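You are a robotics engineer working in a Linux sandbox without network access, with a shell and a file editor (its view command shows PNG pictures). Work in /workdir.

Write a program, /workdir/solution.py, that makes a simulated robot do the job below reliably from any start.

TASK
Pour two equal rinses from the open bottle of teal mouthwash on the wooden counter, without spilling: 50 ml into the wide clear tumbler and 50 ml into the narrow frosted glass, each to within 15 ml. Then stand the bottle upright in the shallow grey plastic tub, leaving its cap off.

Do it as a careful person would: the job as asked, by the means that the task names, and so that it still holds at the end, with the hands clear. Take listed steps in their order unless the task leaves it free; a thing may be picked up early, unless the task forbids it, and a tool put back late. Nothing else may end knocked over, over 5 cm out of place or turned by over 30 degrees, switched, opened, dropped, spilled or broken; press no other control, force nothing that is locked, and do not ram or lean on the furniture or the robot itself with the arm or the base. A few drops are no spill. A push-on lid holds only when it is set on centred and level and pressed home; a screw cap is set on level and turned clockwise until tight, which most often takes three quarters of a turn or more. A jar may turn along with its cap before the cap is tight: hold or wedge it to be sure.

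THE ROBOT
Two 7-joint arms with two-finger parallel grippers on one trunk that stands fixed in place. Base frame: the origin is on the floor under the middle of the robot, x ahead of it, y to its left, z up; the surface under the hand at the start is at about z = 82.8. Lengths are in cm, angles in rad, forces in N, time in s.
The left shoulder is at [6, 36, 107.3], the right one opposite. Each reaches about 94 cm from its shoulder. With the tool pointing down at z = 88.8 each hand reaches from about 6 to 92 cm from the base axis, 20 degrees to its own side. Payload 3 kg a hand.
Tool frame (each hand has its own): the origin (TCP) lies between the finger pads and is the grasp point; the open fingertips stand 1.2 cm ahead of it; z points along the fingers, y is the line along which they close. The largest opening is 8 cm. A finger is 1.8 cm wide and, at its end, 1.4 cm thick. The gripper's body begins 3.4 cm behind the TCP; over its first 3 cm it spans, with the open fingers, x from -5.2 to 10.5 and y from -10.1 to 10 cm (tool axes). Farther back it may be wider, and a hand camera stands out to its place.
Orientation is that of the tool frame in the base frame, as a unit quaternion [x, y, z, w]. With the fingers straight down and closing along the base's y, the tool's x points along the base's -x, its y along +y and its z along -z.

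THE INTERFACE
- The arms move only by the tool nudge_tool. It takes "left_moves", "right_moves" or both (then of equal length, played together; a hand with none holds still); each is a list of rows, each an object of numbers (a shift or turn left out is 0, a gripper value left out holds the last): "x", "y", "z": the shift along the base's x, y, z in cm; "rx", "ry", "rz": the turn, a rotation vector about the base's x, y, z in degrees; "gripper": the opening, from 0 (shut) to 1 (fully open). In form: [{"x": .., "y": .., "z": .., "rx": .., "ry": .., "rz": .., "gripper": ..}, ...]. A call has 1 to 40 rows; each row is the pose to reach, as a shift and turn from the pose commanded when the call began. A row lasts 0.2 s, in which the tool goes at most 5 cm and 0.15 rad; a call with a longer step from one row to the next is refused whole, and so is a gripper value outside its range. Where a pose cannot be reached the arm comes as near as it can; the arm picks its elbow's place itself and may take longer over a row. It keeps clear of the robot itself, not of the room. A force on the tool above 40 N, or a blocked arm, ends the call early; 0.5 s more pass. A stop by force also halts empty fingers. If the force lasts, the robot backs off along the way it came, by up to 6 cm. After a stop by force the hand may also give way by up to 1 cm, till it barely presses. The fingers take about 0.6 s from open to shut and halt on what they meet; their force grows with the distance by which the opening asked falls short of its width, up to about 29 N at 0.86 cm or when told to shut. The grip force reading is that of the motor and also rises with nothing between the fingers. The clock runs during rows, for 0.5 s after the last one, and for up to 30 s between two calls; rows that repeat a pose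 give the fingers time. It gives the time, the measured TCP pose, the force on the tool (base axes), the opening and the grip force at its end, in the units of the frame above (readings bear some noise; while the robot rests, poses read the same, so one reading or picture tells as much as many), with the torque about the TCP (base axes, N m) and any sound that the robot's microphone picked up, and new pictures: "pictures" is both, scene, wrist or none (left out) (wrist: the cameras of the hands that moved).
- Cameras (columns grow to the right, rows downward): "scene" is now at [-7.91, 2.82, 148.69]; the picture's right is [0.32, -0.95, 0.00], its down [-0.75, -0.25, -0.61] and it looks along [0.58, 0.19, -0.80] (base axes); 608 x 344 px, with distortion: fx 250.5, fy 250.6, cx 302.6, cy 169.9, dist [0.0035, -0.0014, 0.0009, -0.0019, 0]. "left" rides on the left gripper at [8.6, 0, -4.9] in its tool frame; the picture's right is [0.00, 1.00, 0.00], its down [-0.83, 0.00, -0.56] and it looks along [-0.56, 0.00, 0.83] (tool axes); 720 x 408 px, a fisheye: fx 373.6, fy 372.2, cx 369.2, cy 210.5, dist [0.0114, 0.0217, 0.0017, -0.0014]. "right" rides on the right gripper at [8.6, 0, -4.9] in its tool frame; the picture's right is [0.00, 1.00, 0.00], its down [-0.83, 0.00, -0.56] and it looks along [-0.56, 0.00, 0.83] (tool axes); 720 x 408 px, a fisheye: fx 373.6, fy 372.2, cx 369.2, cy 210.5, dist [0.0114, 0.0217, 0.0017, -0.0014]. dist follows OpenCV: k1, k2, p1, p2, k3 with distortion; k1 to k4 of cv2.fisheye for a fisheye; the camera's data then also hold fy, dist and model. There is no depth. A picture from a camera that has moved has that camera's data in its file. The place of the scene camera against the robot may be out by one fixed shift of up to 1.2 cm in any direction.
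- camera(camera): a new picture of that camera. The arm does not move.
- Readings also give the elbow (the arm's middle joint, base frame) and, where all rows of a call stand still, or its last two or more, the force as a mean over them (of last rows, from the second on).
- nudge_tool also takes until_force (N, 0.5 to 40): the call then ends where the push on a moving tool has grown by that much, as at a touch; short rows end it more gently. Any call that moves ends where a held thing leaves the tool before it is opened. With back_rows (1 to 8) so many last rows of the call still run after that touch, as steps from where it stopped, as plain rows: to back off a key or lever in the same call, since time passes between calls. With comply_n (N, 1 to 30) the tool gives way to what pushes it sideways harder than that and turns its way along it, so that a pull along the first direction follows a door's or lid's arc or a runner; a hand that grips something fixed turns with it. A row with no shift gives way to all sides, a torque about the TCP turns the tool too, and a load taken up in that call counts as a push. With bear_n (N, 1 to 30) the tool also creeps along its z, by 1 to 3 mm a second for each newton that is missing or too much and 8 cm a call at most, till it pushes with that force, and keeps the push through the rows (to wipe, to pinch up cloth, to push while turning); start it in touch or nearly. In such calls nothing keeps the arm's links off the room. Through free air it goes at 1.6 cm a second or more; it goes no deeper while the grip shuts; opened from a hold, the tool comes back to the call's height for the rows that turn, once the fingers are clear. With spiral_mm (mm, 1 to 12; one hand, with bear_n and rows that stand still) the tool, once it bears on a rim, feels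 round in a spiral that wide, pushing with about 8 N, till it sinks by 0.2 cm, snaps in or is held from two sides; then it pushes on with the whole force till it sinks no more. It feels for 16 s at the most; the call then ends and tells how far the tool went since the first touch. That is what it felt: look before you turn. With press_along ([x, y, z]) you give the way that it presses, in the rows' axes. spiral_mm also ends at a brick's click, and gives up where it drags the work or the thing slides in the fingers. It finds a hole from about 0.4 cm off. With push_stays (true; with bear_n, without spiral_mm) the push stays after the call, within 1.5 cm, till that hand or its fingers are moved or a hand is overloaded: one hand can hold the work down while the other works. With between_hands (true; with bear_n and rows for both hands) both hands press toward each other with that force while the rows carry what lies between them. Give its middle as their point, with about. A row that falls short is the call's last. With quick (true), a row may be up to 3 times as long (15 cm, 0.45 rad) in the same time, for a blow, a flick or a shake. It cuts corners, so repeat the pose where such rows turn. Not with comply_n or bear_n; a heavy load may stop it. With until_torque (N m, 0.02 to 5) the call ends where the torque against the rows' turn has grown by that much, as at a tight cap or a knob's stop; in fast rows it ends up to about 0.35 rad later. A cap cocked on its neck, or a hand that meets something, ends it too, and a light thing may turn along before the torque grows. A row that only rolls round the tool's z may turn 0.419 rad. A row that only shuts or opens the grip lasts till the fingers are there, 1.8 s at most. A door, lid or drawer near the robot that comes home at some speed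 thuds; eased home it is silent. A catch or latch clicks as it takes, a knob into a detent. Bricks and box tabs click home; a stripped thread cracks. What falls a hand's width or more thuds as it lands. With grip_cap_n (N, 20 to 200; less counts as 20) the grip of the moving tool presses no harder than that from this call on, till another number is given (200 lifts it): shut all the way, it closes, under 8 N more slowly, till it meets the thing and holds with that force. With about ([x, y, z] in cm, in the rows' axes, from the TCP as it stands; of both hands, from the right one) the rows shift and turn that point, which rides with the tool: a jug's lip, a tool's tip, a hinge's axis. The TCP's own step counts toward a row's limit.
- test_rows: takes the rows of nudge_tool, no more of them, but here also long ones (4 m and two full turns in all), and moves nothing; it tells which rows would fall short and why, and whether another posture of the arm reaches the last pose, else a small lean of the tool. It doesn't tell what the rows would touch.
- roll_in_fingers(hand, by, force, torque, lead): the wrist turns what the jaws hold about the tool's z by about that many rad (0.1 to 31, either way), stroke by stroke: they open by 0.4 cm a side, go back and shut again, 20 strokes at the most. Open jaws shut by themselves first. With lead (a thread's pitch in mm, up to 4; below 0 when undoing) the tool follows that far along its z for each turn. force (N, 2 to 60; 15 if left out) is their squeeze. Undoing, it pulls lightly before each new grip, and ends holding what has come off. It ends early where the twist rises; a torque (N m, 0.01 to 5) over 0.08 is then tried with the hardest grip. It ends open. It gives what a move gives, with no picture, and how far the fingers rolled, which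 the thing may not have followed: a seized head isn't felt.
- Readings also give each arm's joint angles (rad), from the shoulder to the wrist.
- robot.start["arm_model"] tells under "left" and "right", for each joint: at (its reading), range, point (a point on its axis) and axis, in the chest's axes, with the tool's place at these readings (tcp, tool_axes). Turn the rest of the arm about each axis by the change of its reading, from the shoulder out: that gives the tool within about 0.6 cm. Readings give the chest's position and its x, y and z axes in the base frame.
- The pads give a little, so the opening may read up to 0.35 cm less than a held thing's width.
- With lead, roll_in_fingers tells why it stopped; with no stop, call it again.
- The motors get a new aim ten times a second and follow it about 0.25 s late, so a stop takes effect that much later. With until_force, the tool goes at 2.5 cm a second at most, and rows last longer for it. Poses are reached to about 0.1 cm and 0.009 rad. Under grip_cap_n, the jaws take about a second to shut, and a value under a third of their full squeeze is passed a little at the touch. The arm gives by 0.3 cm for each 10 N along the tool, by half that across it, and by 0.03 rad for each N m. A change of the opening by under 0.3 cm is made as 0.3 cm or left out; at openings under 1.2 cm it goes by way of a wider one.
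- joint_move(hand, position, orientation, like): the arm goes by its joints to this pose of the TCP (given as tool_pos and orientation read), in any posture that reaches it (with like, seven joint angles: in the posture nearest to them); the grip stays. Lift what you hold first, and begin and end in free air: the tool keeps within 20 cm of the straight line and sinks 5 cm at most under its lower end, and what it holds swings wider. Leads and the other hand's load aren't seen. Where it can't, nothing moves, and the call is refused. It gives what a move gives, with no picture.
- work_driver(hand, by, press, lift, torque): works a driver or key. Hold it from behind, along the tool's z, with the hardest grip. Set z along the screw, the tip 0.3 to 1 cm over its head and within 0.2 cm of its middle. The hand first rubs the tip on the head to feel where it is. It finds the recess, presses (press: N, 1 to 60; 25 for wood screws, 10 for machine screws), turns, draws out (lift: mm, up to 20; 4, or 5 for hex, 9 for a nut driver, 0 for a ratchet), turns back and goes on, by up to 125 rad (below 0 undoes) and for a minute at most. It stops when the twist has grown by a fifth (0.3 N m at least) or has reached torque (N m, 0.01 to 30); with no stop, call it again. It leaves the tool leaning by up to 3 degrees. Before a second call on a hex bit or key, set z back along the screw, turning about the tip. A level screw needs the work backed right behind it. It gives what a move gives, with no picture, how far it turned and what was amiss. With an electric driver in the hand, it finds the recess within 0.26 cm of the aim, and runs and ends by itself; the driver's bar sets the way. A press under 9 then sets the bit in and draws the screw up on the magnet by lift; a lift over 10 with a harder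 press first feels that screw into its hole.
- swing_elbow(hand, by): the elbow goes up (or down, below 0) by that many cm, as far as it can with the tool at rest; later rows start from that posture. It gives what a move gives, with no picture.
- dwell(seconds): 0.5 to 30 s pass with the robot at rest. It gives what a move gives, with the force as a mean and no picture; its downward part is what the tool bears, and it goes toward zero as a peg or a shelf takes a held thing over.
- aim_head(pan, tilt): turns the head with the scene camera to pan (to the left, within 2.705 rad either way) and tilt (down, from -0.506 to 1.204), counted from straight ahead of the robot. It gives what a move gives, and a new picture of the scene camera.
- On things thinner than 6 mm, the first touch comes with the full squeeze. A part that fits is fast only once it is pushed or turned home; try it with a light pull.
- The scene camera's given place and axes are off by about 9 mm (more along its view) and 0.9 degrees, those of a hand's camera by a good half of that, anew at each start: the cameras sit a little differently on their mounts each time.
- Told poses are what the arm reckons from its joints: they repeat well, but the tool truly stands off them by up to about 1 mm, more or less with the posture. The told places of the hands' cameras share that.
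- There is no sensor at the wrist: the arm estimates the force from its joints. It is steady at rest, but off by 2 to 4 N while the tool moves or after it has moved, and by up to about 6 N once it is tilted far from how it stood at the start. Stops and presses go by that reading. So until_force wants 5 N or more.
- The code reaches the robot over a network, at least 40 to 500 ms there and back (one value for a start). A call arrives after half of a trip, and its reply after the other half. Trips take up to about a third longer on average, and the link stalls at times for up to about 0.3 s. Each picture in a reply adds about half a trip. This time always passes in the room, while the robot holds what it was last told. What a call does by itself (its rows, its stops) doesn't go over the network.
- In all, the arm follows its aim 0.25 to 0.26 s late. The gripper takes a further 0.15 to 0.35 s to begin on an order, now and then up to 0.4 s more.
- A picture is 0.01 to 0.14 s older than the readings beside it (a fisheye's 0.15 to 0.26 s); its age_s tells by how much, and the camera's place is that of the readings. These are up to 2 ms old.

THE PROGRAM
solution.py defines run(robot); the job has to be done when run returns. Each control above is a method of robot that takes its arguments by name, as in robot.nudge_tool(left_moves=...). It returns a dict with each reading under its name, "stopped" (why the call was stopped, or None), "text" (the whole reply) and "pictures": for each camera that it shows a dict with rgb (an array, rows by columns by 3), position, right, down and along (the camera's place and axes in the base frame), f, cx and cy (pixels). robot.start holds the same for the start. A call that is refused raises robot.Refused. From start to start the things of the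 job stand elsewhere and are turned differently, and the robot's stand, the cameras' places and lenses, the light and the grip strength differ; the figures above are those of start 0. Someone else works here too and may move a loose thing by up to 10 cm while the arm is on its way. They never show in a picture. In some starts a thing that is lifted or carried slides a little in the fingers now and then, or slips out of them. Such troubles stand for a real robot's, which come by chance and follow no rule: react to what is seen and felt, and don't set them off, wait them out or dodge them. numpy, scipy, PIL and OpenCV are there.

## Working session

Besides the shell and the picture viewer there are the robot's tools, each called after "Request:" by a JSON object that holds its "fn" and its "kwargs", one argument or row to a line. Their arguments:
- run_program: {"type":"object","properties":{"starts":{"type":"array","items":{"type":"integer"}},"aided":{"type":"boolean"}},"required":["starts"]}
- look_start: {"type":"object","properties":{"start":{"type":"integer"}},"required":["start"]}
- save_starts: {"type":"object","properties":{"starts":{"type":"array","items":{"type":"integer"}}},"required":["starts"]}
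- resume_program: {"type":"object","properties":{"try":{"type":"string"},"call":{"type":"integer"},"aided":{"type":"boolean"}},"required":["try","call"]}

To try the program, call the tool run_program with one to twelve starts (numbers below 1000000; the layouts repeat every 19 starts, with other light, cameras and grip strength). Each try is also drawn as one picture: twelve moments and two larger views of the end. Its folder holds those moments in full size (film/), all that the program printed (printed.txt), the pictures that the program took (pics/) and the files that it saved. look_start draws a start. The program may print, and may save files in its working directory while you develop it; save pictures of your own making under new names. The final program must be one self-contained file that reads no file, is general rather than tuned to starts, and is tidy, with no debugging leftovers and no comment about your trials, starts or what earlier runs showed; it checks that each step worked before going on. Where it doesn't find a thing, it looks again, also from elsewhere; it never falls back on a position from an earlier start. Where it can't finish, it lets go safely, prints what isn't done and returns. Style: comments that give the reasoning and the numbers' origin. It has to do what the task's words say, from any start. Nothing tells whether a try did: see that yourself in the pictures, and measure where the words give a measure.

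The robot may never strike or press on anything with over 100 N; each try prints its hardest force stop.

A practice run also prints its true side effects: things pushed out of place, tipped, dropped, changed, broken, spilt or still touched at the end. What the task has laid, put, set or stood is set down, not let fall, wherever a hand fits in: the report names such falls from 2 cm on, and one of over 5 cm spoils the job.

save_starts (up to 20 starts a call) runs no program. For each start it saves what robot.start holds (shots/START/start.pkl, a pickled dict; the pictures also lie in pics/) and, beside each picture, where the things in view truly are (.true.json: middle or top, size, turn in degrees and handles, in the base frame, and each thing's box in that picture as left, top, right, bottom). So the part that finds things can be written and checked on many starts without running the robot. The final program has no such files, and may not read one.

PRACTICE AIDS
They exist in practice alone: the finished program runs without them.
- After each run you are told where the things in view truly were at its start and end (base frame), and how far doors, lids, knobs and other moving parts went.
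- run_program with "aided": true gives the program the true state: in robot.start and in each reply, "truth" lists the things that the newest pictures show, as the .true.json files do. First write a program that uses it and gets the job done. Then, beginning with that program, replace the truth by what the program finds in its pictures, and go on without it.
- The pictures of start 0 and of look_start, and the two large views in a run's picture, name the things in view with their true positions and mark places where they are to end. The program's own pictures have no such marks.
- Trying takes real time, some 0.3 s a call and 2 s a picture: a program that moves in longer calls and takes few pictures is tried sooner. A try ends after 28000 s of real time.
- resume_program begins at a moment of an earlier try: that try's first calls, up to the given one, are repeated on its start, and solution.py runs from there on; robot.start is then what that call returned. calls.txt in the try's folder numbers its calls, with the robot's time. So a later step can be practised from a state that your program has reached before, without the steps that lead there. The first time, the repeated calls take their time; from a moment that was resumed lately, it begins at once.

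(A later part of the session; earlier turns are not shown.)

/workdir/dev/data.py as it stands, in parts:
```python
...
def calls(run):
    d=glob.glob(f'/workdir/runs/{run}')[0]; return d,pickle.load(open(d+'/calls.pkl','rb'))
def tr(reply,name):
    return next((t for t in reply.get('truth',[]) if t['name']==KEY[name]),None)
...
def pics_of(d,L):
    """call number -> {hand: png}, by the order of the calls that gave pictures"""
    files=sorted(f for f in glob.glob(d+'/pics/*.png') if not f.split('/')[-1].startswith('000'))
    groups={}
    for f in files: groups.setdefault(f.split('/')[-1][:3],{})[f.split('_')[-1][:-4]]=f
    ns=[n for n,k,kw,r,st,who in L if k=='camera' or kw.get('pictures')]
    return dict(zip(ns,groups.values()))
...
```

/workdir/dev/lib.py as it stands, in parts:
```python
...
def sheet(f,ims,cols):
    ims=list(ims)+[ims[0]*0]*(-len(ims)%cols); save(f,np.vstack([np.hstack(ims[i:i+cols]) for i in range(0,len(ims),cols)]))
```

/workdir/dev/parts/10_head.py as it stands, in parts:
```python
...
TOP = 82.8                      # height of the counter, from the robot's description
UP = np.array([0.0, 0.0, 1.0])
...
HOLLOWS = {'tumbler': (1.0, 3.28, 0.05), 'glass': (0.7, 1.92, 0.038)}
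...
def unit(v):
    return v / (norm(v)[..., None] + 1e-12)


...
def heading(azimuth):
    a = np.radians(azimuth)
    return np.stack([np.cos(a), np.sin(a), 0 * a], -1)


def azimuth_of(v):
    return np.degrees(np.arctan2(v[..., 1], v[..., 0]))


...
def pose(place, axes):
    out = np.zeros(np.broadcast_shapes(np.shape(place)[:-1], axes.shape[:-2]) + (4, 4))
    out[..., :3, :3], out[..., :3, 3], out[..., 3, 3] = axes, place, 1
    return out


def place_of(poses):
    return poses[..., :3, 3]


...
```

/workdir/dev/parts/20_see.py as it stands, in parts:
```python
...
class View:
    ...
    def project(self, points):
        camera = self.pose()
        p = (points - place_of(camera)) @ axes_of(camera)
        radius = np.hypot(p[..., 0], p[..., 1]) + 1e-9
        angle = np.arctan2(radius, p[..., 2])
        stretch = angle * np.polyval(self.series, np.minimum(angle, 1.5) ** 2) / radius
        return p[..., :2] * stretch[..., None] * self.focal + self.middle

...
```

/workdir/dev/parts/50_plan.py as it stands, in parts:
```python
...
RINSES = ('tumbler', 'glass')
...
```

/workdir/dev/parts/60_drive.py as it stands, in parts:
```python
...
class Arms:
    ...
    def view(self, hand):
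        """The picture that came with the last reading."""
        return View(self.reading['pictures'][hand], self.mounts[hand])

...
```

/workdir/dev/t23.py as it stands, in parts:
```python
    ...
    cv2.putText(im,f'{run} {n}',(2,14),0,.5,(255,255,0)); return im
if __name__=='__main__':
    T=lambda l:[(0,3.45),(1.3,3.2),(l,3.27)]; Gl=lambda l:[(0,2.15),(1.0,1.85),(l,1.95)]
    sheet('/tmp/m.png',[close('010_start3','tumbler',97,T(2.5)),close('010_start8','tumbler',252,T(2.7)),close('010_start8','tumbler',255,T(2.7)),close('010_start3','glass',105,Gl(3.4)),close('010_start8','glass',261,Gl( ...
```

Request:
{"fn": "run_program", "kwargs": {
  "starts": [0,1,2,4,5,6,7,8,9,10,11,14],
  "aided": true
}}

```text
start 0: the program ran to its end; ended at 299 s after 190 calls; force stops 0; side effects: none; picture: runs/011_start0/film.png
truly, at the start (base frame, cm): mouthwash bottle middle [62.1, -20.9, 90.1], turned -1.0 degrees; rinsing cup middle [50.2, 22.3, 87.4], turned -93.0 degrees; toothbrush glass middle [61.7, 20.3, 88.1], turned 162.0 degrees; drip tub middle [55.3, -8.0, 84.2], turned -71.0 degrees; cotton ball middle [97.2, -33.3, 121.6], turned -109.0 degrees; roll-on deodorant middle [98.0, -25.9, 125.5], turned -98.0 degrees; cotton bud pot middle [100.0, -20.5, 124.9], turned -85.0 degrees; hair wax jar middle [100.0, -12.1, 124.4], turned -98.0 degrees; deodorant stick middle [103.5, -29.3, 126.3], turned -88.0 degrees; hair clay jar middle [100.2, -5.2, 124.5], turned -98.0 degrees
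truly, at the end (base frame, cm): mouthwash bottle middle [54.2, -8.7, 90.5], turned 19.0 degrees; rinsing cup middle [50.2, 22.3, 87.4], turned -93.0 degrees; toothbrush glass middle [61.7, 20.3, 88.1], turned 163.0 degrees; drip tub middle [55.3, -8.0, 84.2], turned -71.0 degrees
truly, parts that move: basin tap lever turns from 0 (shut) to 26 (open) degrees: -0 at the start, -0 to -0 on the way, -0 at the end; soap dispenser pump slides from 0 (shut) to 14 (open) mm: -0 at the start, -0 to -0 on the way, -0 at the end; ultraviolet box start button slides from 0 (shut) to 3 (open) mm: -0 at the start, -0 to -0 on the way, -0 at the end; top vanity drawer slides from 0 (shut) to 350 (open) mm: 0 at the start, 0 to 0 on the way, 0 at the end; ultraviolet box lid turns from 0 (shut) to 100 (open) degrees: -0 at the start, -0 to -0 on the way, -0 at the end; top right bench drawer slides from 0 (shut) to 380 (open) mm: 0 at the start, 0 to 0 on the way, 0 at the end; battery charger power switch turns from 0 (shut) to 12 (open) degrees: -0 at the start, -0 to -0 on the way, -0 at the end
todo [] {'tumbler': 49, 'glass': 51} filled 196 t 299.3

start 1: the program ran to its end; ended at 226 s after 148 calls; force stops 0; side effects: none; picture: runs/011_start1/film.png
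truly, at the start (base frame, cm): mouthwash bottle middle [76.9, -27.3, 90.1], turned -7.0 degrees; rinsing cup middle [60.8, 7.4, 87.4], turned -55.0 degrees; toothbrush glass middle [53.3, -7.1, 88.1], turned 147.0 degrees; drip tub middle [62.7, -23.0, 84.2], turned -122.0 degrees; soap dispenser pump middle [88.8, 22.0, 98.8], slid to -0.0 (shut 0.0, open 1.4); cleaning sponge middle [80.0, 19.0, 84.3]; soap dispenser middle [90.0, 22.0, 89.5], turned -90.0 degrees; ultraviolet box start button middle [76.3, 34.0, 86.1], slid to -0.0 (shut 0.0, open 0.3); basin plug middle [90.0, 12.0, 84.1], turned -90.0 degrees; soap bar middle [92.0, 0.0, 84.1], turned -70.0 degrees; hair clay jar middle [105.2, -10.2, 124.5], turned -98.0 degrees
truly, at the end (base frame, cm): mouthwash bottle middle [62.9, -22.6, 90.5], turned -37.0 degrees; rinsing cup middle [60.8, 7.4, 87.4], turned -55.0 degrees; toothbrush glass middle [53.3, -7.1, 88.1], turned 147.0 degrees; drip tub middle [62.7, -23.0, 84.2], turned -122.0 degrees
truly, parts that move: soap dispenser pump slides from 0 (shut) to 14 (open) mm: -0 at the start, -0 to -0 on the way, -0 at the end; ultraviolet box start button slides from 0 (shut) to 3 (open) mm: -0 at the start, -0 to -0 on the way, -0 at the end; ultraviolet box lid turns from 0 (shut) to 100 (open) degrees: -0 at the start, -0 to -0 on the way, -0 at the end; top vanity drawer slides from 0 (shut) to 350 (open) mm: 0 at the start, 0 to 0 on the way, 0 at the end; basin tap lever turns from 0 (shut) to 26 (open) degrees: -0 at the start, -0 to -0 on the way, -0 at the end; battery tester test button slides from 0 (shut) to 3 (open) mm: -0 at the start, -0 to -0 on the way, -0 at the end; battery charger power switch turns from 0 (shut) to 12 (open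) degrees: -0 at the start, -0 to -0 on the way, -0 at the end; top right bench drawer slides from 0 (shut) to 380 (open) mm: 0 at the start, 0 to 0 on the way, 0 at the end
todo [] {'tumbler': 50, 'glass': 53} filled 193 t 226.3

start 2: the program ran to its end; ended at 291 s after 197 calls; force stops 0; side effects: none; picture: runs/011_start2/film.png
truly, at the start (base frame, cm): mouthwash bottle middle [79.9, -16.7, 90.1], turned 21.0 degrees; rinsing cup middle [55.3, 25.6, 87.4], turned 172.0 degrees; toothbrush glass middle [76.4, 22.5, 88.1], turned -135.0 degrees; drip tub middle [71.0, 11.9, 84.2], turned -77.0 degrees; ultraviolet box start button middle [81.3, 39.0, 86.1], slid to -0.0 (shut 0.0, open 0.3)
truly, at the end (base frame, cm): mouthwash bottle middle [71.2, 12.0, 90.5], turned -162.0 degrees; rinsing cup middle [55.3, 25.6, 87.4], turned 172.0 degrees; toothbrush glass middle [76.4, 22.5, 88.1], turned -135.0 degrees; drip tub middle [71.0, 11.9, 84.2], turned -77.0 degrees
truly, parts that move: ultraviolet box start button slides from 0 (shut) to 3 (open) mm: -0 at the start, -0 to -0 on the way, -0 at the end; soap dispenser pump slides from 0 (shut) to 14 (open) mm: -0 at the start, -0 to -0 on the way, -0 at the end; top vanity drawer slides from 0 (shut) to 350 (open) mm: 0 at the start, 0 to 0 on the way, 0 at the end; basin tap lever turns from 0 (shut) to 26 (open) degrees: -0 at the start, -0 to -0 on the way, -0 at the end; ultraviolet box lid turns from 0 (shut) to 100 (open) degrees: -0 at the start, -0 to -0 on the way, -0 at the end; top right bench drawer slides from 0 (shut) to 380 (open) mm: 0 at the start, 0 to 0 on the way, 0 at the end; battery tester test button slides from 0 (shut) to 3 (open) mm: -0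 at the start, -0 to -0 on the way, -0 at the end
todo [] {'tumbler': 50, 'glass': 54} filled 191 t 291.2

start 4: the program ran to its end; ended at 244 s after 139 calls; force stops 0; side effects: none; picture: runs/011_start4/film.png
truly, at the start (base frame, cm): mouthwash bottle middle [59.2, -0.6, 90.1], turned -110.0 degrees; rinsing cup middle [75.9, 0.6, 87.4], turned -21.0 degrees; toothbrush glass middle [44.5, 2.9, 88.1], turned -83.0 degrees; drip tub middle [69.1, -18.7, 84.2], turned -172.0 degrees; soap dispenser pump middle [83.8, 17.0, 98.8], slid to -0.0 (shut 0.0, open 1.4)
truly, at the end (base frame, cm): mouthwash bottle middle [69.3, -18.9, 90.5], turned 93.0 degrees; rinsing cup middle [75.9, 0.6, 87.4], turned -21.0 degrees; toothbrush glass middle [44.5, 2.9, 88.1], turned -83.0 degrees; drip tub middle [69.1, -18.7, 84.2], turned -172.0 degrees
truly, parts that move: soap dispenser pump slides from 0 (shut) to 14 (open) mm: -0 at the start, -0 to -0 on the way, -0 at the end; ultraviolet box start button slides from 0 (shut) to 3 (open) mm: -0 at the start, -0 to -0 on the way, -0 at the end; ultraviolet box lid turns from 0 (shut) to 100 (open) degrees: -0 at the start, -0 to -0 on the way, -0 at the end; top vanity drawer slides from 0 (shut) to 350 (open) mm: 0 at the start, 0 to 0 on the way, 0 at the end; middle vanity drawer slides from 0 (shut) to 350 (open) mm: 0 at the start, 0 to 0 on the way, 0 at the end; basin tap lever turns from 0 (shut) to 26 (open) degrees: -0 at the start, -0 to -0 on the way, -0 at the end
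todo [] {'tumbler': 50, 'glass': 54} filled 190 t 243.8

start 5: the program ran to its end; ended at 222 s after 152 calls; force stops 0; side effects: none; picture: runs/011_start5/film.png
truly, at the start (base frame, cm): mouthwash bottle middle [64.7, -32.6, 90.1], turned 13.0 degrees; rinsing cup middle [56.8, 1.0, 87.4], turned 118.0 degrees; toothbrush glass middle [55.2, -9.2, 88.1], turned 25.0 degrees; drip tub middle [59.4, -18.0, 84.2], turned 89.0 degrees; soap dispenser pump middle [88.8, 17.0, 98.8], slid to -0.0 (shut 0.0, open 1.4); cleaning sponge middle [80.0, 14.0, 84.3]; ultraviolet box start button middle [76.3, 29.0, 86.1], slid to -0.0 (shut 0.0, open 0.3)
truly, at the end (base frame, cm): mouthwash bottle middle [59.5, -17.7, 90.5], turned -1.0 degrees; rinsing cup middle [56.8, 1.0, 87.4], turned 118.0 degrees; toothbrush glass middle [55.2, -9.2, 88.1], turned 25.0 degrees; drip tub middle [59.4, -18.0, 84.2], turned 89.0 degrees
truly, parts that move: soap dispenser pump slides from 0 (shut) to 14 (open) mm: -0 at the start, -0 to -0 on the way, -0 at the end; ultraviolet box start button slides from 0 (shut) to 3 (open) mm: -0 at the start, -0 to -0 on the way, -0 at the end; ultraviolet box lid turns from 0 (shut) to 100 (open) degrees: -0 at the start, -0 to -0 on the way, -0 at the end; top vanity drawer slides from 0 (shut) to 350 (open) mm: 0 at the start, 0 to 0 on the way, 0 at the end; basin tap lever turns from 0 (shut) to 26 (open) degrees: -0 at the start, -0 to -0 on the way, -0 at the end; battery tester test button slides from 0 (shut) to 3 (open) mm: -0 at the start, -0 to -0 on the way, -0 at the end
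todo [] {'tumbler': 51, 'glass': 50} filled 183 t 222.0

start 6: the program ran to its end; ended at 305 s after 188 calls; force stops 0; side effects: none; picture: runs/011_start6/film.png
truly, at the start (base frame, cm): mouthwash bottle middle [58.4, -18.9, 90.1], turned -65.0 degrees; rinsing cup middle [71.2, 7.6, 87.4], turned 84.0 degrees; toothbrush glass middle [76.5, -8.5, 88.1], turned 98.0 degrees; drip tub middle [75.7, -23.1, 84.2], turned 29.0 degrees
truly, at the end (base frame, cm): mouthwash bottle middle [76.0, -22.9, 90.5], turned 119.0 degrees; rinsing cup middle [71.2, 7.6, 87.4], turned 84.0 degrees; toothbrush glass middle [76.5, -8.5, 88.1], turned 98.0 degrees; drip tub middle [75.7, -23.1, 84.2], turned 29.0 degrees
truly, parts that move: soap dispenser pump slides from 0 (shut) to 14 (open) mm: -0 at the start, -0 to -0 on the way, -0 at the end; ultraviolet box start button slides from 0 (shut) to 3 (open) mm: -0 at the start, -0 to -0 on the way, -0 at the end; ultraviolet box lid turns from 0 (shut) to 100 (open) degrees: -0 at the start, -0 to -0 on the way, -0 at the end; top vanity drawer slides from 0 (shut) to 350 (open) mm: 0 at the start, 0 to 0 on the way, 0 at the end; middle vanity drawer slides from 0 (shut) to 350 (open) mm: 0 at the start, 0 to 0 on the way, 0 at the end; battery charger power switch turns from 0 (shut) to 12 (open) degrees: -0 at the start, -0 to -0 on the way, -0 at the end; battery tester test button slides from 0 (shut) to 3 (open) mm: -0 at the start, -0 to -0 on the way, -0 at the end; top right bench drawer slides from 0 (shut) to 380 (open) mm: 0 at the start, 0 to 0 on the way, 0 at the end
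todo [] {'tumbler': 50, 'glass': 54} filled 193 t 304.9

start 7: the program ran to its end; ended at 255 s after 142 calls; force stops 0; side effects: none; picture: runs/011_start7/film.png
truly, at the start (base frame, cm): mouthwash bottle middle [51.6, 7.2, 90.1], turned -173.0 degrees; rinsing cup middle [50.6, 20.2, 87.4], turned -90.0 degrees; toothbrush glass middle [65.3, 10.6, 88.1], turned 163.0 degrees; drip tub middle [63.7, -18.4, 84.2], turned 21.0 degrees; soap dispenser pump middle [88.8, 27.0, 98.8], slid to -0.0 (shut 0.0, open 1.4); ultraviolet box start button middle [76.3, 39.0, 86.1], slid to -0.0 (shut 0.0, open 0.3); ultraviolet box lid middle [83.4, 47.0, 88.5], turned to -0.0 degrees (shut 0.0, open 100.0); cleaning sponge middle [80.0, 24.0, 84.3]; ultraviolet box middle [81.6, 47.0, 85.3], turned -90.0 degrees; soap dispenser middle [90.0, 27.0, 89.5], turned -90.0 degrees; roll-on deodorant middle [103.0, -25.9, 125.5], turned -98.0 degrees
truly, at the end (base frame, cm): mouthwash bottle middle [63.0, -16.0, 90.5], turned 91.0 degrees; rinsing cup middle [50.6, 20.2, 87.4], turned -90.0 degrees; toothbrush glass middle [65.3, 10.6, 88.1], turned 163.0 degrees; drip tub middle [63.7, -18.4, 84.2], turned 21.0 degrees
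truly, parts that move: soap dispenser pump slides from 0 (shut) to 14 (open) mm: -0 at the start, -0 to -0 on the way, -0 at the end; ultraviolet box start button slides from 0 (shut) to 3 (open) mm: -0 at the start, -0 to -0 on the way, -0 at the end; ultraviolet box lid turns from 0 (shut) to 100 (open) degrees: -0 at the start, -0 to -0 on the way, -0 at the end; top vanity drawer slides from 0 (shut) to 350 (open) mm: 0 at the start, 0 to 0 on the way, 0 at the end; top right bench drawer slides from 0 (shut) to 380 (open) mm: 0 at the start, 0 to 0 on the way, 0 at the end; basin tap lever turns from 0 (shut) to 26 (open) degrees: -0 at the start, -0 to -0 on the way, -0 at the end
todo [] {'tumbler': 53, 'glass': 53} filled 192 t 254.7

start 8: the program ran to its end; ended at 264 s after 164 calls; force stops 0; side effects: none; picture: runs/011_start8/film.png
truly, at the start (base frame, cm): mouthwash bottle middle [77.3, -32.3, 90.1], turned -66.0 degrees; rinsing cup middle [57.0, -9.0, 87.4], turned 145.0 degrees; toothbrush glass middle [53.3, 17.6, 88.1], turned 179.0 degrees; drip tub middle [60.6, -27.1, 84.2], turned -98.0 degrees; soap dispenser pump middle [88.8, 17.0, 98.8], slid to -0.0 (shut 0.0, open 1.4); ultraviolet box start button middle [76.3, 29.0, 86.1], slid to -0.0 (shut 0.0, open 0.3); cleaning sponge middle [80.0, 14.0, 84.3]; soap dispenser middle [90.0, 17.0, 89.5], turned -90.0 degrees
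truly, at the end (base frame, cm): mouthwash bottle middle [60.5, -27.0, 90.5], turned 173.0 degrees; rinsing cup middle [57.0, -9.0, 87.4], turned 145.0 degrees; toothbrush glass middle [53.3, 17.6, 88.1], turned 179.0 degrees; drip tub middle [60.6, -27.1, 84.2], turned -97.0 degrees
truly, parts that move: soap dispenser pump slides from 0 (shut) to 14 (open) mm: -0 at the start, -0 to -0 on the way, -0 at the end; ultraviolet box start button slides from 0 (shut) to 3 (open) mm: -0 at the start, -0 to -0 on the way, -0 at the end; ultraviolet box lid turns from 0 (shut) to 100 (open) degrees: -0 at the start, -0 to -0 on the way, -0 at the end; top vanity drawer slides from 0 (shut) to 350 (open) mm: 0 at the start, 0 to 0 on the way, 0 at the end; basin tap lever turns from 0 (shut) to 26 (open) degrees: -0 at the start, -0 to -0 on the way, -0 at the end; battery charger power switch turns from 0 (shut) to 12 (open) degrees: -0 at the start, -0 to -0 on the way, -0 at the end; battery tester test button slides from 0 (shut) to 3 (open) mm: -0 at the start, -0 to -0 on the way, -0 at the end; top right bench drawer slides from 0 (shut) to 380 (open) mm: 0 at the start, 0 to 0 on the way, 0 at the end
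todo [] {'tumbler': 55, 'glass': 52} filled 194 t 263.8

start 9: the program ran to its end; ended at 265 s after 159 calls; force stops 0; side effects: none; picture: runs/011_start9/film.png
truly, at the start (base frame, cm): mouthwash bottle middle [76.9, -24.9, 90.1], turned -99.0 degrees; rinsing cup middle [71.4, 2.8, 87.4], turned 65.0 degrees; toothbrush glass middle [71.3, 23.4, 88.1], turned -108.0 degrees; drip tub middle [62.5, -21.0, 84.2], turned -82.0 degrees; soap dispenser pump middle [88.8, 22.0, 98.8], slid to -0.0 (shut 0.0, open 1.4); ultraviolet box start button middle [76.3, 34.0, 86.1], slid to -0.0 (shut 0.0, open 0.3); cleaning sponge middle [80.0, 19.0, 84.3]; soap dispenser middle [90.0, 22.0, 89.5], turned -90.0 degrees
truly, at the end (base frame, cm): mouthwash bottle middle [62.7, -21.2, 90.5], turned -171.0 degrees; rinsing cup middle [71.4, 2.8, 87.4], turned 65.0 degrees; toothbrush glass middle [71.3, 23.4, 88.1], turned -108.0 degrees; drip tub middle [62.5, -21.0, 84.2], turned -82.0 degrees
truly, parts that move: soap dispenser pump slides from 0 (shut) to 14 (open) mm: -0 at the start, -0 to -0 on the way, -0 at the end; ultraviolet box start button slides from 0 (shut) to 3 (open) mm: -0 at the start, -0 to -0 on the way, -0 at the end; ultraviolet box lid turns from 0 (shut) to 100 (open) degrees: -0 at the start, -0 to -0 on the way, -0 at the end; basin tap lever turns from 0 (shut) to 26 (open) degrees: -0 at the start, -0 to -0 on the way, -0 at the end; top vanity drawer slides from 0 (shut) to 350 (open) mm: 0 at the start, 0 to 0 on the way, 0 at the end; battery charger power switch turns from 0 (shut) to 12 (open) degrees: -0 at the start, -0 to -0 on the way, -0 at the end; battery tester test button slides from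 0 (shut) to 3 (open) mm: -0 at the start, -0 to -0 on the way, -0 at the end; top right bench drawer slides from 0 (shut) to 380 (open) mm: 0 at the start, 0 to 0 on the way, 0 at the end
todo [] {'tumbler': 50, 'glass': 46} filled 190 t 265.2

start 10: the program ran to its end; ended at 338 s after 216 calls; force stops 0; side effects: none; picture: runs/011_start10/film.png
truly, at the start (base frame, cm): mouthwash bottle middle [57.7, -6.4, 90.1], turned 153.0 degrees; rinsing cup middle [63.9, 14.0, 87.4], turned 128.0 degrees; toothbrush glass middle [75.5, 12.0, 88.1], turned 115.0 degrees; drip tub middle [76.3, -16.0, 84.2], turned 160.0 degrees
truly, at the end (base frame, cm): mouthwash bottle middle [76.2, -15.6, 90.5], turned -110.0 degrees; rinsing cup middle [63.9, 14.0, 87.4], turned 128.0 degrees; toothbrush glass middle [75.5, 12.0, 88.1], turned 115.0 degrees; drip tub middle [76.3, -16.0, 84.2], turned 160.0 degrees
truly, parts that move: soap dispenser pump slides from 0 (shut) to 14 (open) mm: -0 at the start, -0 to -0 on the way, -0 at the end; ultraviolet box start button slides from 0 (shut) to 3 (open) mm: -0 at the start, -0 to -0 on the way, -0 at the end; top vanity drawer slides from 0 (shut) to 350 (open) mm: 0 at the start, 0 to 0 on the way, 0 at the end; ultraviolet box lid turns from 0 (shut) to 100 (open) degrees: -0 at the start, -0 to -0 on the way, -0 at the end; battery tester test button slides from 0 (shut) to 3 (open) mm: -0 at the start, -0 to -0 on the way, -0 at the end; top right bench drawer slides from 0 (shut) to 380 (open) mm: 0 at the start, 0 to 0 on the way, 0 at the end; middle vanity drawer slides from 0 (shut) to 350 (open) mm: 0 at the start, 0 to 0 on the way, 0 at the end; battery charger power switch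 turns from 0 (shut) to 12 (open) degrees: -0 at the start, -0 to -0 on the way, -0 at the end
todo [] {'tumbler': 48, 'glass': 45} filled 203 t 337.6

start 11: the program ran to its end; ended at 200 s after 138 calls; force stops 0; side effects: none; picture: runs/011_start11/film.png
truly, at the start (base frame, cm): mouthwash bottle middle [51.3, 3.4, 90.1], turned 153.0 degrees; rinsing cup middle [64.1, 18.2, 87.4], turned 64.0 degrees; toothbrush glass middle [46.5, 13.0, 88.1], turned -58.0 degrees; drip tub middle [67.9, -3.0, 84.2], turned -165.0 degrees; ultraviolet box start button middle [71.3, 29.0, 86.1], slid to -0.0 (shut 0.0, open 0.3); ultraviolet box lid middle [78.4, 37.0, 88.5], turned to -0.0 degrees (shut 0.0, open 100.0); ultraviolet box middle [76.6, 37.0, 85.3], turned -90.0 degrees; soap dispenser pump middle [83.8, 17.0, 98.8], slid to -0.0 (shut 0.0, open 1.4); battery tester test button middle [74.6, 56.6, 85.1], slid to -0.0 (shut 0.0, open 0.3)
truly, at the end (base frame, cm): mouthwash bottle middle [68.0, -1.1, 90.5], turned -80.0 degrees; rinsing cup middle [64.1, 18.2, 87.4], turned 64.0 degrees; toothbrush glass middle [46.5, 13.0, 88.1], turned -58.0 degrees; drip tub middle [67.9, -3.0, 84.2], turned -165.0 degrees
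truly, parts that move: ultraviolet box start button slides from 0 (shut) to 3 (open) mm: -0 at the start, -0 to -0 on the way, -0 at the end; ultraviolet box lid turns from 0 (shut) to 100 (open) degrees: -0 at the start, -0 to -0 on the way, -0 at the end; soap dispenser pump slides from 0 (shut) to 14 (open) mm: -0 at the start, -0 to -0 on the way, -0 at the end; battery tester test button slides from 0 (shut) to 3 (open) mm: -0 at the start, -0 to -0 on the way, -0 at the end; top vanity drawer slides from 0 (shut) to 350 (open) mm: 0 at the start, 0 to 0 on the way, 0 at the end; middle vanity drawer slides from 0 (shut) to 350 (open) mm: 0 at the start, 0 to 0 on the way, 0 at the end; top right bench drawer slides from 0 (shut) to 380 (open) mm: 0 at the start, 0 to 0 on the way, 0 at the end; battery charger power switch turns from 0 (shut) to 12 (open) degrees: -0 at the start, -0 to -0 on the way, -0 at the end
todo [] {'tumbler': 50, 'glass': 52} filled 194 t 199.9

start 14: the program ran to its end; ended at 166 s after 105 calls; force stops 0; side effects: none; picture: runs/011_start14/film.png
truly, at the start (base frame, cm): mouthwash bottle middle [53.4, -18.7, 90.1], turned 98.0 degrees; rinsing cup middle [52.6, 16.2, 87.4], turned -122.0 degrees; toothbrush glass middle [79.2, -2.2, 88.1], turned 139.0 degrees; drip tub middle [80.0, -24.6, 84.2], turned -112.0 degrees
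truly, at the end (base frame, cm): mouthwash bottle middle [59.1, -0.2, 90.1], turned 150.0 degrees; rinsing cup middle [52.6, 16.2, 87.4], turned -122.0 degrees; toothbrush glass middle [79.2, -2.2, 88.1], turned 139.0 degrees; drip tub middle [80.0, -24.6, 84.2], turned -112.0 degrees
truly, parts that move: soap dispenser pump slides from 0 (shut) to 14 (open) mm: -0 at the start, -0 to -0 on the way, -0 at the end; ultraviolet box start button slides from 0 (shut) to 3 (open) mm: -0 at the start, -0 to -0 on the way, -0 at the end; ultraviolet box lid turns from 0 (shut) to 100 (open) degrees: -0 at the start, -0 to -0 on the way, -0 at the end; top vanity drawer slides from 0 (shut) to 350 (open) mm: 0 at the start, 0 to 0 on the way, 0 at the end; battery tester test button slides from 0 (shut) to 3 (open) mm: -0 at the start, -0 to -0 on the way, -0 at the end; top right bench drawer slides from 0 (shut) to 380 (open) mm: 0 at the start, 0 to 0 on the way, 0 at the end; middle vanity drawer slides from 0 (shut) to 350 (open) mm: 0 at the start, 0 to 0 on the way, 0 at the end
todo ['tumbler', 'glass', 'tub'] {'tumbler': 4, 'glass': 0} filled 195 t 166.2
```

```bash
cd /workdir/runs; cat 011_start14/log.txt | cut -c1-150; for s in 0 1 2 4 5 6 7 8 9 10 11; do echo "== $s"; grep -v "tilt\|locate\|set down\|STOP\|inspect\|TEST" 011_start$s/log.txt | sed "s/'//g; s/  */ /g" | cut -c1-110; done
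```

```text
[23 55.2] locate bottle [-0.01 -0.02  0.  ] 0.98
[26 58.9] gripped right 0 ['tumbler', 'glass', 'tub'] 4.13 [-0.03  0.02  0.17  0.  ] 0.73
[28 61.0] advance tumbler ['tumbler', 'glass', 'tub'] slid 0.04 [-0.03 -0.   -0.01  0.  ]
[31 64.1] locate tumbler [0.02 0.07 0.  ] 0.94
[34 69.4] locate tumbler [0.04 0.02 0.  ] 0.95
[37 72.8] tumbler tilt 71.7 (onset 75.7) level 0.0 flow 0.0 zero 0.10 slid 0.01
[38 74.0] tumbler tilt 73.7 (onset 75.7) level 0.0 flow 0.0 zero 0.10 slid 0.05
[39 75.2] tumbler tilt 75.7 (onset 75.7) level 0.0 flow 0.0 zero 0.10 slid 0.08
[40 76.4] tumbler tilt 77.7 (onset 75.7) level 74.0 flow 30.8 zero 0.10 slid 0.05
[43 80.1] The tumbler holds 0 ml.
[44 80.1] locate tumbler [-0.08  0.04  0.  ] 0.96
[47 83.7] tumbler tilt 71.7 (onset 75.7) level 0.0 flow 0.0 zero 0.34 slid 0.34
[48 85.5] tumbler tilt 73.7 (onset 75.7) level 0.0 flow 0.0 zero 0.28 slid 0.22
[49 86.5] tumbler tilt 75.7 (onset 75.7) level 0.0 flow 0.0 zero 0.28 slid 0.24
[50 87.6] tumbler tilt 77.7 (onset 75.7) level 0.0 flow 0.0 zero 0.28 slid 0.26
[51 88.6] tumbler tilt 79.7 (onset 75.7) level 0.0 flow 0.0 zero 0.28 slid 0.25
[52 89.7] tumbler tilt 81.7 (onset 75.7) level 74.7 flow 36.1 zero 0.28 slid 0.25
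[55 93.5] The tumbler holds 4 ml.
[56 93.5] locate tumbler [ 0.04 -0.01  0.  ] 0.96
[59 97.0] tumbler tilt 72.3 (onset 76.3) level 4.1 flow 0.0 zero 0.16 slid 0.31
[60 98.3] tumbler tilt 74.3 (onset 76.3) level 4.1 flow 0.0 zero 0.16 slid 0.31
[61 99.3] tumbler tilt 76.3 (onset 76.3) level 4.1 flow 0.0 zero 0.16 slid 0.32
[62 100.4] tumbler tilt 78.3 (onset 76.3) level 4.1 flow 0.0 zero 0.16 slid 0.34
[63 101.5] tumbler tilt 80.3 (onset 76.3) level 4.1 flow 0.0 zero 0.16 slid 0.35
[64 102.5] tumbler tilt 82.3 (onset 76.3) level 51.9 flow 22.4 zero 0.16 slid 0.33
[67 106.4] The tumbler holds 4 ml.
[67 106.4] Stopped: the level in the tumbler does not rise to a rinse.
[76 117.7] set down False [-0.01 -0.05  0.69] [-0.   -0.01  0.02  0.5 ]
[77 119.9]    STOP stopped in row 7 (right hand): the force on the tool changed by as much as was a
[78 119.9] set down True [-0.05  0.02 -0.04] [0.02 0.01 0.01 1.  ]
[81 123.4] locate bottle [ 0.25 -0.02  0.  ] 0.97
[83 129.2] Not done: the rinse in the tumbler.
[83 129.2] Not done: the rinse in the glass.
[83 129.2] Not done: the bottle is not in the tub.
[86 133.6] inspect tumbler left
[91 141.8] inspect glass right
[105 166.2] left in bottle 3 176 gone 19
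== 0
[27 62.0] gripped left 0 [tumbler, glass, tub] 4.14 [-0.02 -0.08 0.18 0. ] 0.66
[28 64.2] Setback: the bottle is not in the fingers any more.
[57 115.1] gripped left 0 [tumbler, glass, tub] 4.14 [-0.01 -0.05 0.24 0. ] 0.65
[59 117.3] advance tumbler [tumbler, glass, tub] slid 0.04 [0.01 0.02 0.01 0.5 ]
[78 141.5] The tumbler holds 41 ml.
[91 155.8] The tumbler holds 49 ml.
[92 155.8] advance glass [tumbler, glass, tub] slid 0.08 [ 0.05 -0.05 -0.04 0. ]
[114 188.1] The glass holds 43 ml.
[128 204.1] The glass holds 51 ml.
[129 204.1] advance tub [tumbler, glass, tub] slid 0.10 [-0.02 -0.02 -0.07 1. ]
[148 224.2] Setback: the bottle is not where it was.
[190 299.3] left in bottle 4 125 gone 71
== 1
[26 61.4] gripped right 0 [tumbler, glass, tub] 4.14 [ 0.07 -0.02 0.22 0. ] 0.79
[28 63.8] advance tumbler [tumbler, glass, tub] slid 0.03 [-0.03 -0.01 0.01 0. ]
[48 90.9] The tumbler holds 41 ml.
[63 109.5] The tumbler holds 50 ml.
[64 109.5] advance glass [tumbler, glass, tub] slid 0.14 [-0. -0.02 -0.04 2. ]
[86 138.7] The glass holds 44 ml.
[101 157.6] The glass holds 53 ml.
[102 157.6] advance tub [tumbler, glass, tub] slid 0.09 [-0.06 -0.02 -0.02 0.5 ]
[148 226.3] left in bottle 4 107 gone 86
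== 2
[27 61.2] gripped right 1 [] 4.07 [-0.07 -0.08 0.14 0. ] 0.72
[29 63.2] advance tumbler [] slid 0.21 [ 0.3 -0.05 0.03 1.5 ]
[51 97.2] gripped left 0 [tumbler, glass, tub] 4.12 [ 0.02 -0.24 0.35 0. ] 0.57
[52 99.2] Setback: the bottle is not in the fingers any more.
[77 139.3] gripped left 0 [tumbler, glass, tub] 4.12 [-0.01 -0.17 0.25 0. ] 0.59
[79 141.3] advance tumbler [tumbler, glass, tub] slid 0.05 [-0.08 -0. -0.01 -0.5 ]
[97 167.7] The tumbler holds 29 ml.
[112 182.9] The tumbler holds 50 ml.
[113 182.9] advance glass [tumbler, glass, tub] slid 0.19 [-0.46 0.16 0.1 -5. ]
[137 211.9] The glass holds 43 ml.
[152 227.6] The glass holds 54 ml.
[153 227.6] advance tub [tumbler, glass, tub] slid 0.18 [-0.43 0.13 -0.02 -6. ]
[197 291.2] left in bottle 4 117 gone 74
== 4
[26 62.8] gripped left 0 [tumbler, glass, tub] 4.12 [ 0.05 -0.3 0.07 0. ] 0.74
[28 65.3] advance tumbler [tumbler, glass, tub] slid 0.09 [ 0.03 0.04 0.07 -0.5 ]
[51 99.6] The tumbler holds 50 ml.
[52 99.6] advance glass [tumbler, glass, tub] slid 0.14 [ 0.12 0.06 -0.01 0. ]
[75 136.0] The glass holds 33 ml.
[89 155.5] The glass holds 54 ml.
[90 155.5] advance tub [tumbler, glass, tub] slid 0.05 [ 0.08 0.05 -0.02 1. ]
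[139 243.8] left in bottle 4 93 gone 97
== 5
[26 54.5] gripped right 1 [tumbler, glass, tub] 4.09 [ 0.03 -0.12 0.05 0. ] 0.53
[28 56.6] advance tumbler [tumbler, glass, tub] slid 0.09 [ 0.08 -0.03 0. 0. ]
[47 81.5] The tumbler holds 36 ml.
[63 98.3] The tumbler holds 51 ml.
[64 98.3] advance glass [tumbler, glass, tub] slid 0.23 [ 0.03 -0.08 0.09 -2.5 ]
[88 126.7] The glass holds 26 ml.
[103 143.2] The glass holds 50 ml.
[104 143.2] advance tub [tumbler, glass, tub] slid 1.18 [ 0.04 -0.05 0.28 -15. ]
[152 222.0] left in bottle 4 104 gone 79
== 6
[26 63.8] gripped right 0 [] 4.13 [ 0.05 -0.08 0.21 0. ] 0.70
[28 66.3] advance tumbler [] slid 0.04 [-0.03 0.03 -0.02 -0.5 ]
[49 96.6] gripped left 0 [tumbler] 4.13 [-0.02 -0.11 0.14 0. ] 0.60
[51 99.1] advance tumbler [tumbler] slid 0.07 [-0. 0.05 0.05 0. ]
[76 131.9] The tumbler holds 50 ml.
[77 131.9] advance glass [tumbler] slid 0.22 [ 0.39 0. -0.13 2.5 ]
[99 164.1] gripped right 0 [glass, tub] 4.13 [ 0.04 -0.04 0.2 0. ] 0.66
[101 166.7] advance glass [glass, tub] slid 0.21 [ 0.04 0.02 -0.22 0.5 ]
[124 200.9] The glass holds 41 ml.
[140 223.9] The glass holds 54 ml.
[141 223.9] advance tub [glass, tub] slid 0.37 [-0.38 -0.01 -0.26 -3. ]
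[188 304.9] left in bottle 4 101 gone 93
== 7
[26 65.0] gripped left 0 [tumbler, glass, tub] 4.14 [-0.06 -0.06 0.11 0. ] 0.75
[28 67.6] advance tumbler [tumbler, glass, tub] slid 0.11 [ 0.03 -0.03 -0.07 -0.5 ]
[46 95.1] The tumbler holds 41 ml.
[57 110.9] The tumbler holds 53 ml.
[58 110.9] advance glass [tumbler, glass, tub] slid 0.19 [-0.34 -0.06 -0.01 -6.5 ]
[79 148.4] The glass holds 44 ml.
[93 168.1] The glass holds 53 ml.
[94 168.1] advance tub [tumbler, glass, tub] slid 0.18 [-0.56 -0.07 -0.04 -7.5 ]
[142 254.7] left in bottle 4 118 gone 74
== 8
[26 64.4] gripped right 0 [tumbler, glass, tub] 4.14 [ 0.01 -0.06 0.29 0. ] 0.63
[28 66.9] advance tumbler [tumbler, glass, tub] slid 1.04 [ 0.09 0.06 -1.06 1. ]
[46 87.1] gripped right 0 [tumbler, glass, tub] 4.14 [ 0.02 -0.01 0.33 0. ] 0.62
[48 89.7] advance tumbler [tumbler, glass, tub] slid 0.04 [ 0. 0.01 -0.02 0.5 ]
[72 122.8] The tumbler holds 55 ml.
[73 122.8] advance glass [tumbler, glass, tub] slid 0.19 [ 0.03 0.01 -0.01 3. ]
[99 157.4] The glass holds 43 ml.
[115 177.5] The glass holds 52 ml.
[116 177.5] advance tub [tumbler, glass, tub] slid 0.22 [-0.14 0.03 -0.02 1. ]
[164 263.8] left in bottle 4 92 gone 102
== 9
[26 62.7] gripped right 1 [tumbler] 4.08 [ 0.09 -0.08 0.29 0. ] 0.60
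[28 65.2] advance tumbler [tumbler] slid 0.06 [-0.01 0.03 0.02 0.5 ]
[49 100.0] The tumbler holds 41 ml.
[65 122.0] The tumbler holds 50 ml.
[66 122.0] advance glass [tumbler] slid 0.27 [-0.12 0. 0. 2. ]
[89 157.5] gripped left 0 [glass, tub] 4.08 [ 0.11 -0.16 0.02 0. ] 0.58
[91 160.0] advance glass [glass, tub] slid 0.05 [-0.07 -0.01 0.04 -0.5 ]
[112 194.6] The glass holds 46 ml.
[113 194.6] advance tub [glass, tub] slid 0.21 [-0.04 0.2 -0.05 0. ]
[159 265.2] left in bottle 4 93 gone 98
== 10
[26 65.4] gripped right 0 [tumbler] 4.16 [0.03 0.03 0.01 0. ] 0.72
[28 67.8] advance tumbler [tumbler] slid 0.33 [ 0.01 0. -0.35 1. ]
[49 97.3] The tumbler holds 48 ml.
[50 97.3] advance glass [tumbler] slid 0.44 [-0.09 0. -0.29 4.5 ]
[73 130.5] gripped left 0 [glass] 4.14 [0.09 0.21 0.08 0. ] 0.47
[74 132.9] Setback: the bottle is not in the fingers any more.
[96 173.7] gripped left 0 [glass] 4.14 [0.04 0.19 0.12 0. ] 0.45
[98 176.1] advance glass [glass] slid 0.07 [-0.01 0.05 0. 0.5 ]
[103 176.1] advance glass [] slid 0.07 [-0.02 0.04 0. 0.5 ]
[121 199.8] gripped left 1 [glass] 4.05 [0.12 0.2 0.16 0. ] 0.37
[123 202.3] advance glass [glass] slid 0.15 [-0.07 0. 0.09 0.5 ]
[147 239.7] The glass holds 45 ml.
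[148 239.7] advance tub [glass] slid 0.16 [-0.03 -0.11 0.07 0.5 ]
[170 271.5] gripped right 0 [tub] 4.12 [0. 0. 0.05 0. ] 0.57
[172 273.9] advance tub [tub] slid 0.09 [ 0.01 -0.02 0.03 1. ]
[216 337.6] left in bottle 4 81 gone 122
== 11
[26 52.8] gripped left 0 [tumbler, glass, tub] 4.14 [-0.02 -0.15 0.27 0. ] 0.70
[28 54.8] advance tumbler [tumbler, glass, tub] slid 0.07 [ 0.04 -0.02 -0.05 0. ]
[52 82.7] The tumbler holds 50 ml.
[53 82.7] advance glass [tumbler, glass, tub] slid 0.20 [-0.02 0.08 0.05 2. ]
[79 115.3] The glass holds 52 ml.
[80 115.3] advance tub [tumbler, glass, tub] slid 0.16 [0.03 0.16 0.03 0.5 ]
[98 139.3] Setback: the bottle is not where it was.
[138 199.9] left in bottle 4 94 gone 99
```

```bash
cd /workdir/dev; cat > t27.py <<'E'
# inspection close-ups with rings at 35/50/65 ml: t27.py RUNPREFIX starts...
from t23 import *
def depth(name,v):
    f,r,g=HOLLOWS[name]; d=np.arange(0,8,.01); return np.interp(v,np.pi*(r+g*d/2)**2*d,d)
def shot(run,name,n,ppc=36):
    d,L=calls(run); P=pics_of(d,L); st=L[n-1][4]; h=list(P[n])[0]; v=view(G,P[n][h],st['mounts'])
    t=tr(L[n-1][3],name); p=np.r_[t['centre'][:2],TOP] if t else st['things'][name][0]
    cam=place_of(v.pose()); away=unit((p-cam)*[1,1,0]); side=np.cross(away,UP); w=4.3; top=4.5 if name=='tumbler' else 7
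    U,W=np.meshgrid(np.arange(-w,w,1/ppc),np.arange(top,top-(6 if name=='tumbler' else 8),-1/ppc))
    im=cv2.remap(v.rgb.astype(np.uint8),*np.moveaxis(v.project(p+U[...,None]*side+W[...,None]*UP).astype(np.float32),-1,0),cv2.INTER_CUBIC)
    im=(255*(im/255.)**.7).astype(np.uint8); f,r,g=HOLLOWS[name]
    for ml,c,az in((0,(255,0,0),180),(35,(255,255,0),0),(50,(255,0,255),0),(65,(255,255,0),0)):
        dd=depth(name,ml); Q=p+heading(azimuth_of(away)+az+np.r_[-60:-15:5,20:61:5])*(r+g*dd)+(f+dd)*UP; k=((p-cam)@away)/((Q-cam)@away); X=cam+(Q-cam)*k[:,None]-p
        for a,b in zip(X@side,X[:,2]): im[int((top-b)*ppc),int((a+w)*ppc)-1:int((a+w)*ppc)+2]=c
    cv2.putText(im,f'{run[4:]} {st["poured"][name]:.0f}',(2,14),0,.5,(0,0,255)); return im
if __name__=='__main__':
    ims=[]
    for s in sys.argv[2:]:
        run=f'{sys.argv[1]}_start{s}'; got={}
        for l in open(f'/workdir/runs/{run}/log.txt'):
            if 'inspect' in l: got[l.split()[3]]=int(l[1:].split()[0])
        ims.append(np.vstack([shot(run,k,got[k]) if k in got else np.zeros((216 if k=='tumbler' else 288,310,3),np.uint8) for k in RINSES]))
    sheet('/tmp/m.png',ims,6)
E
python t27.py 011 0 1 2 4 5 6 7 8 9 10 11 14
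```

```text
(no output)
```

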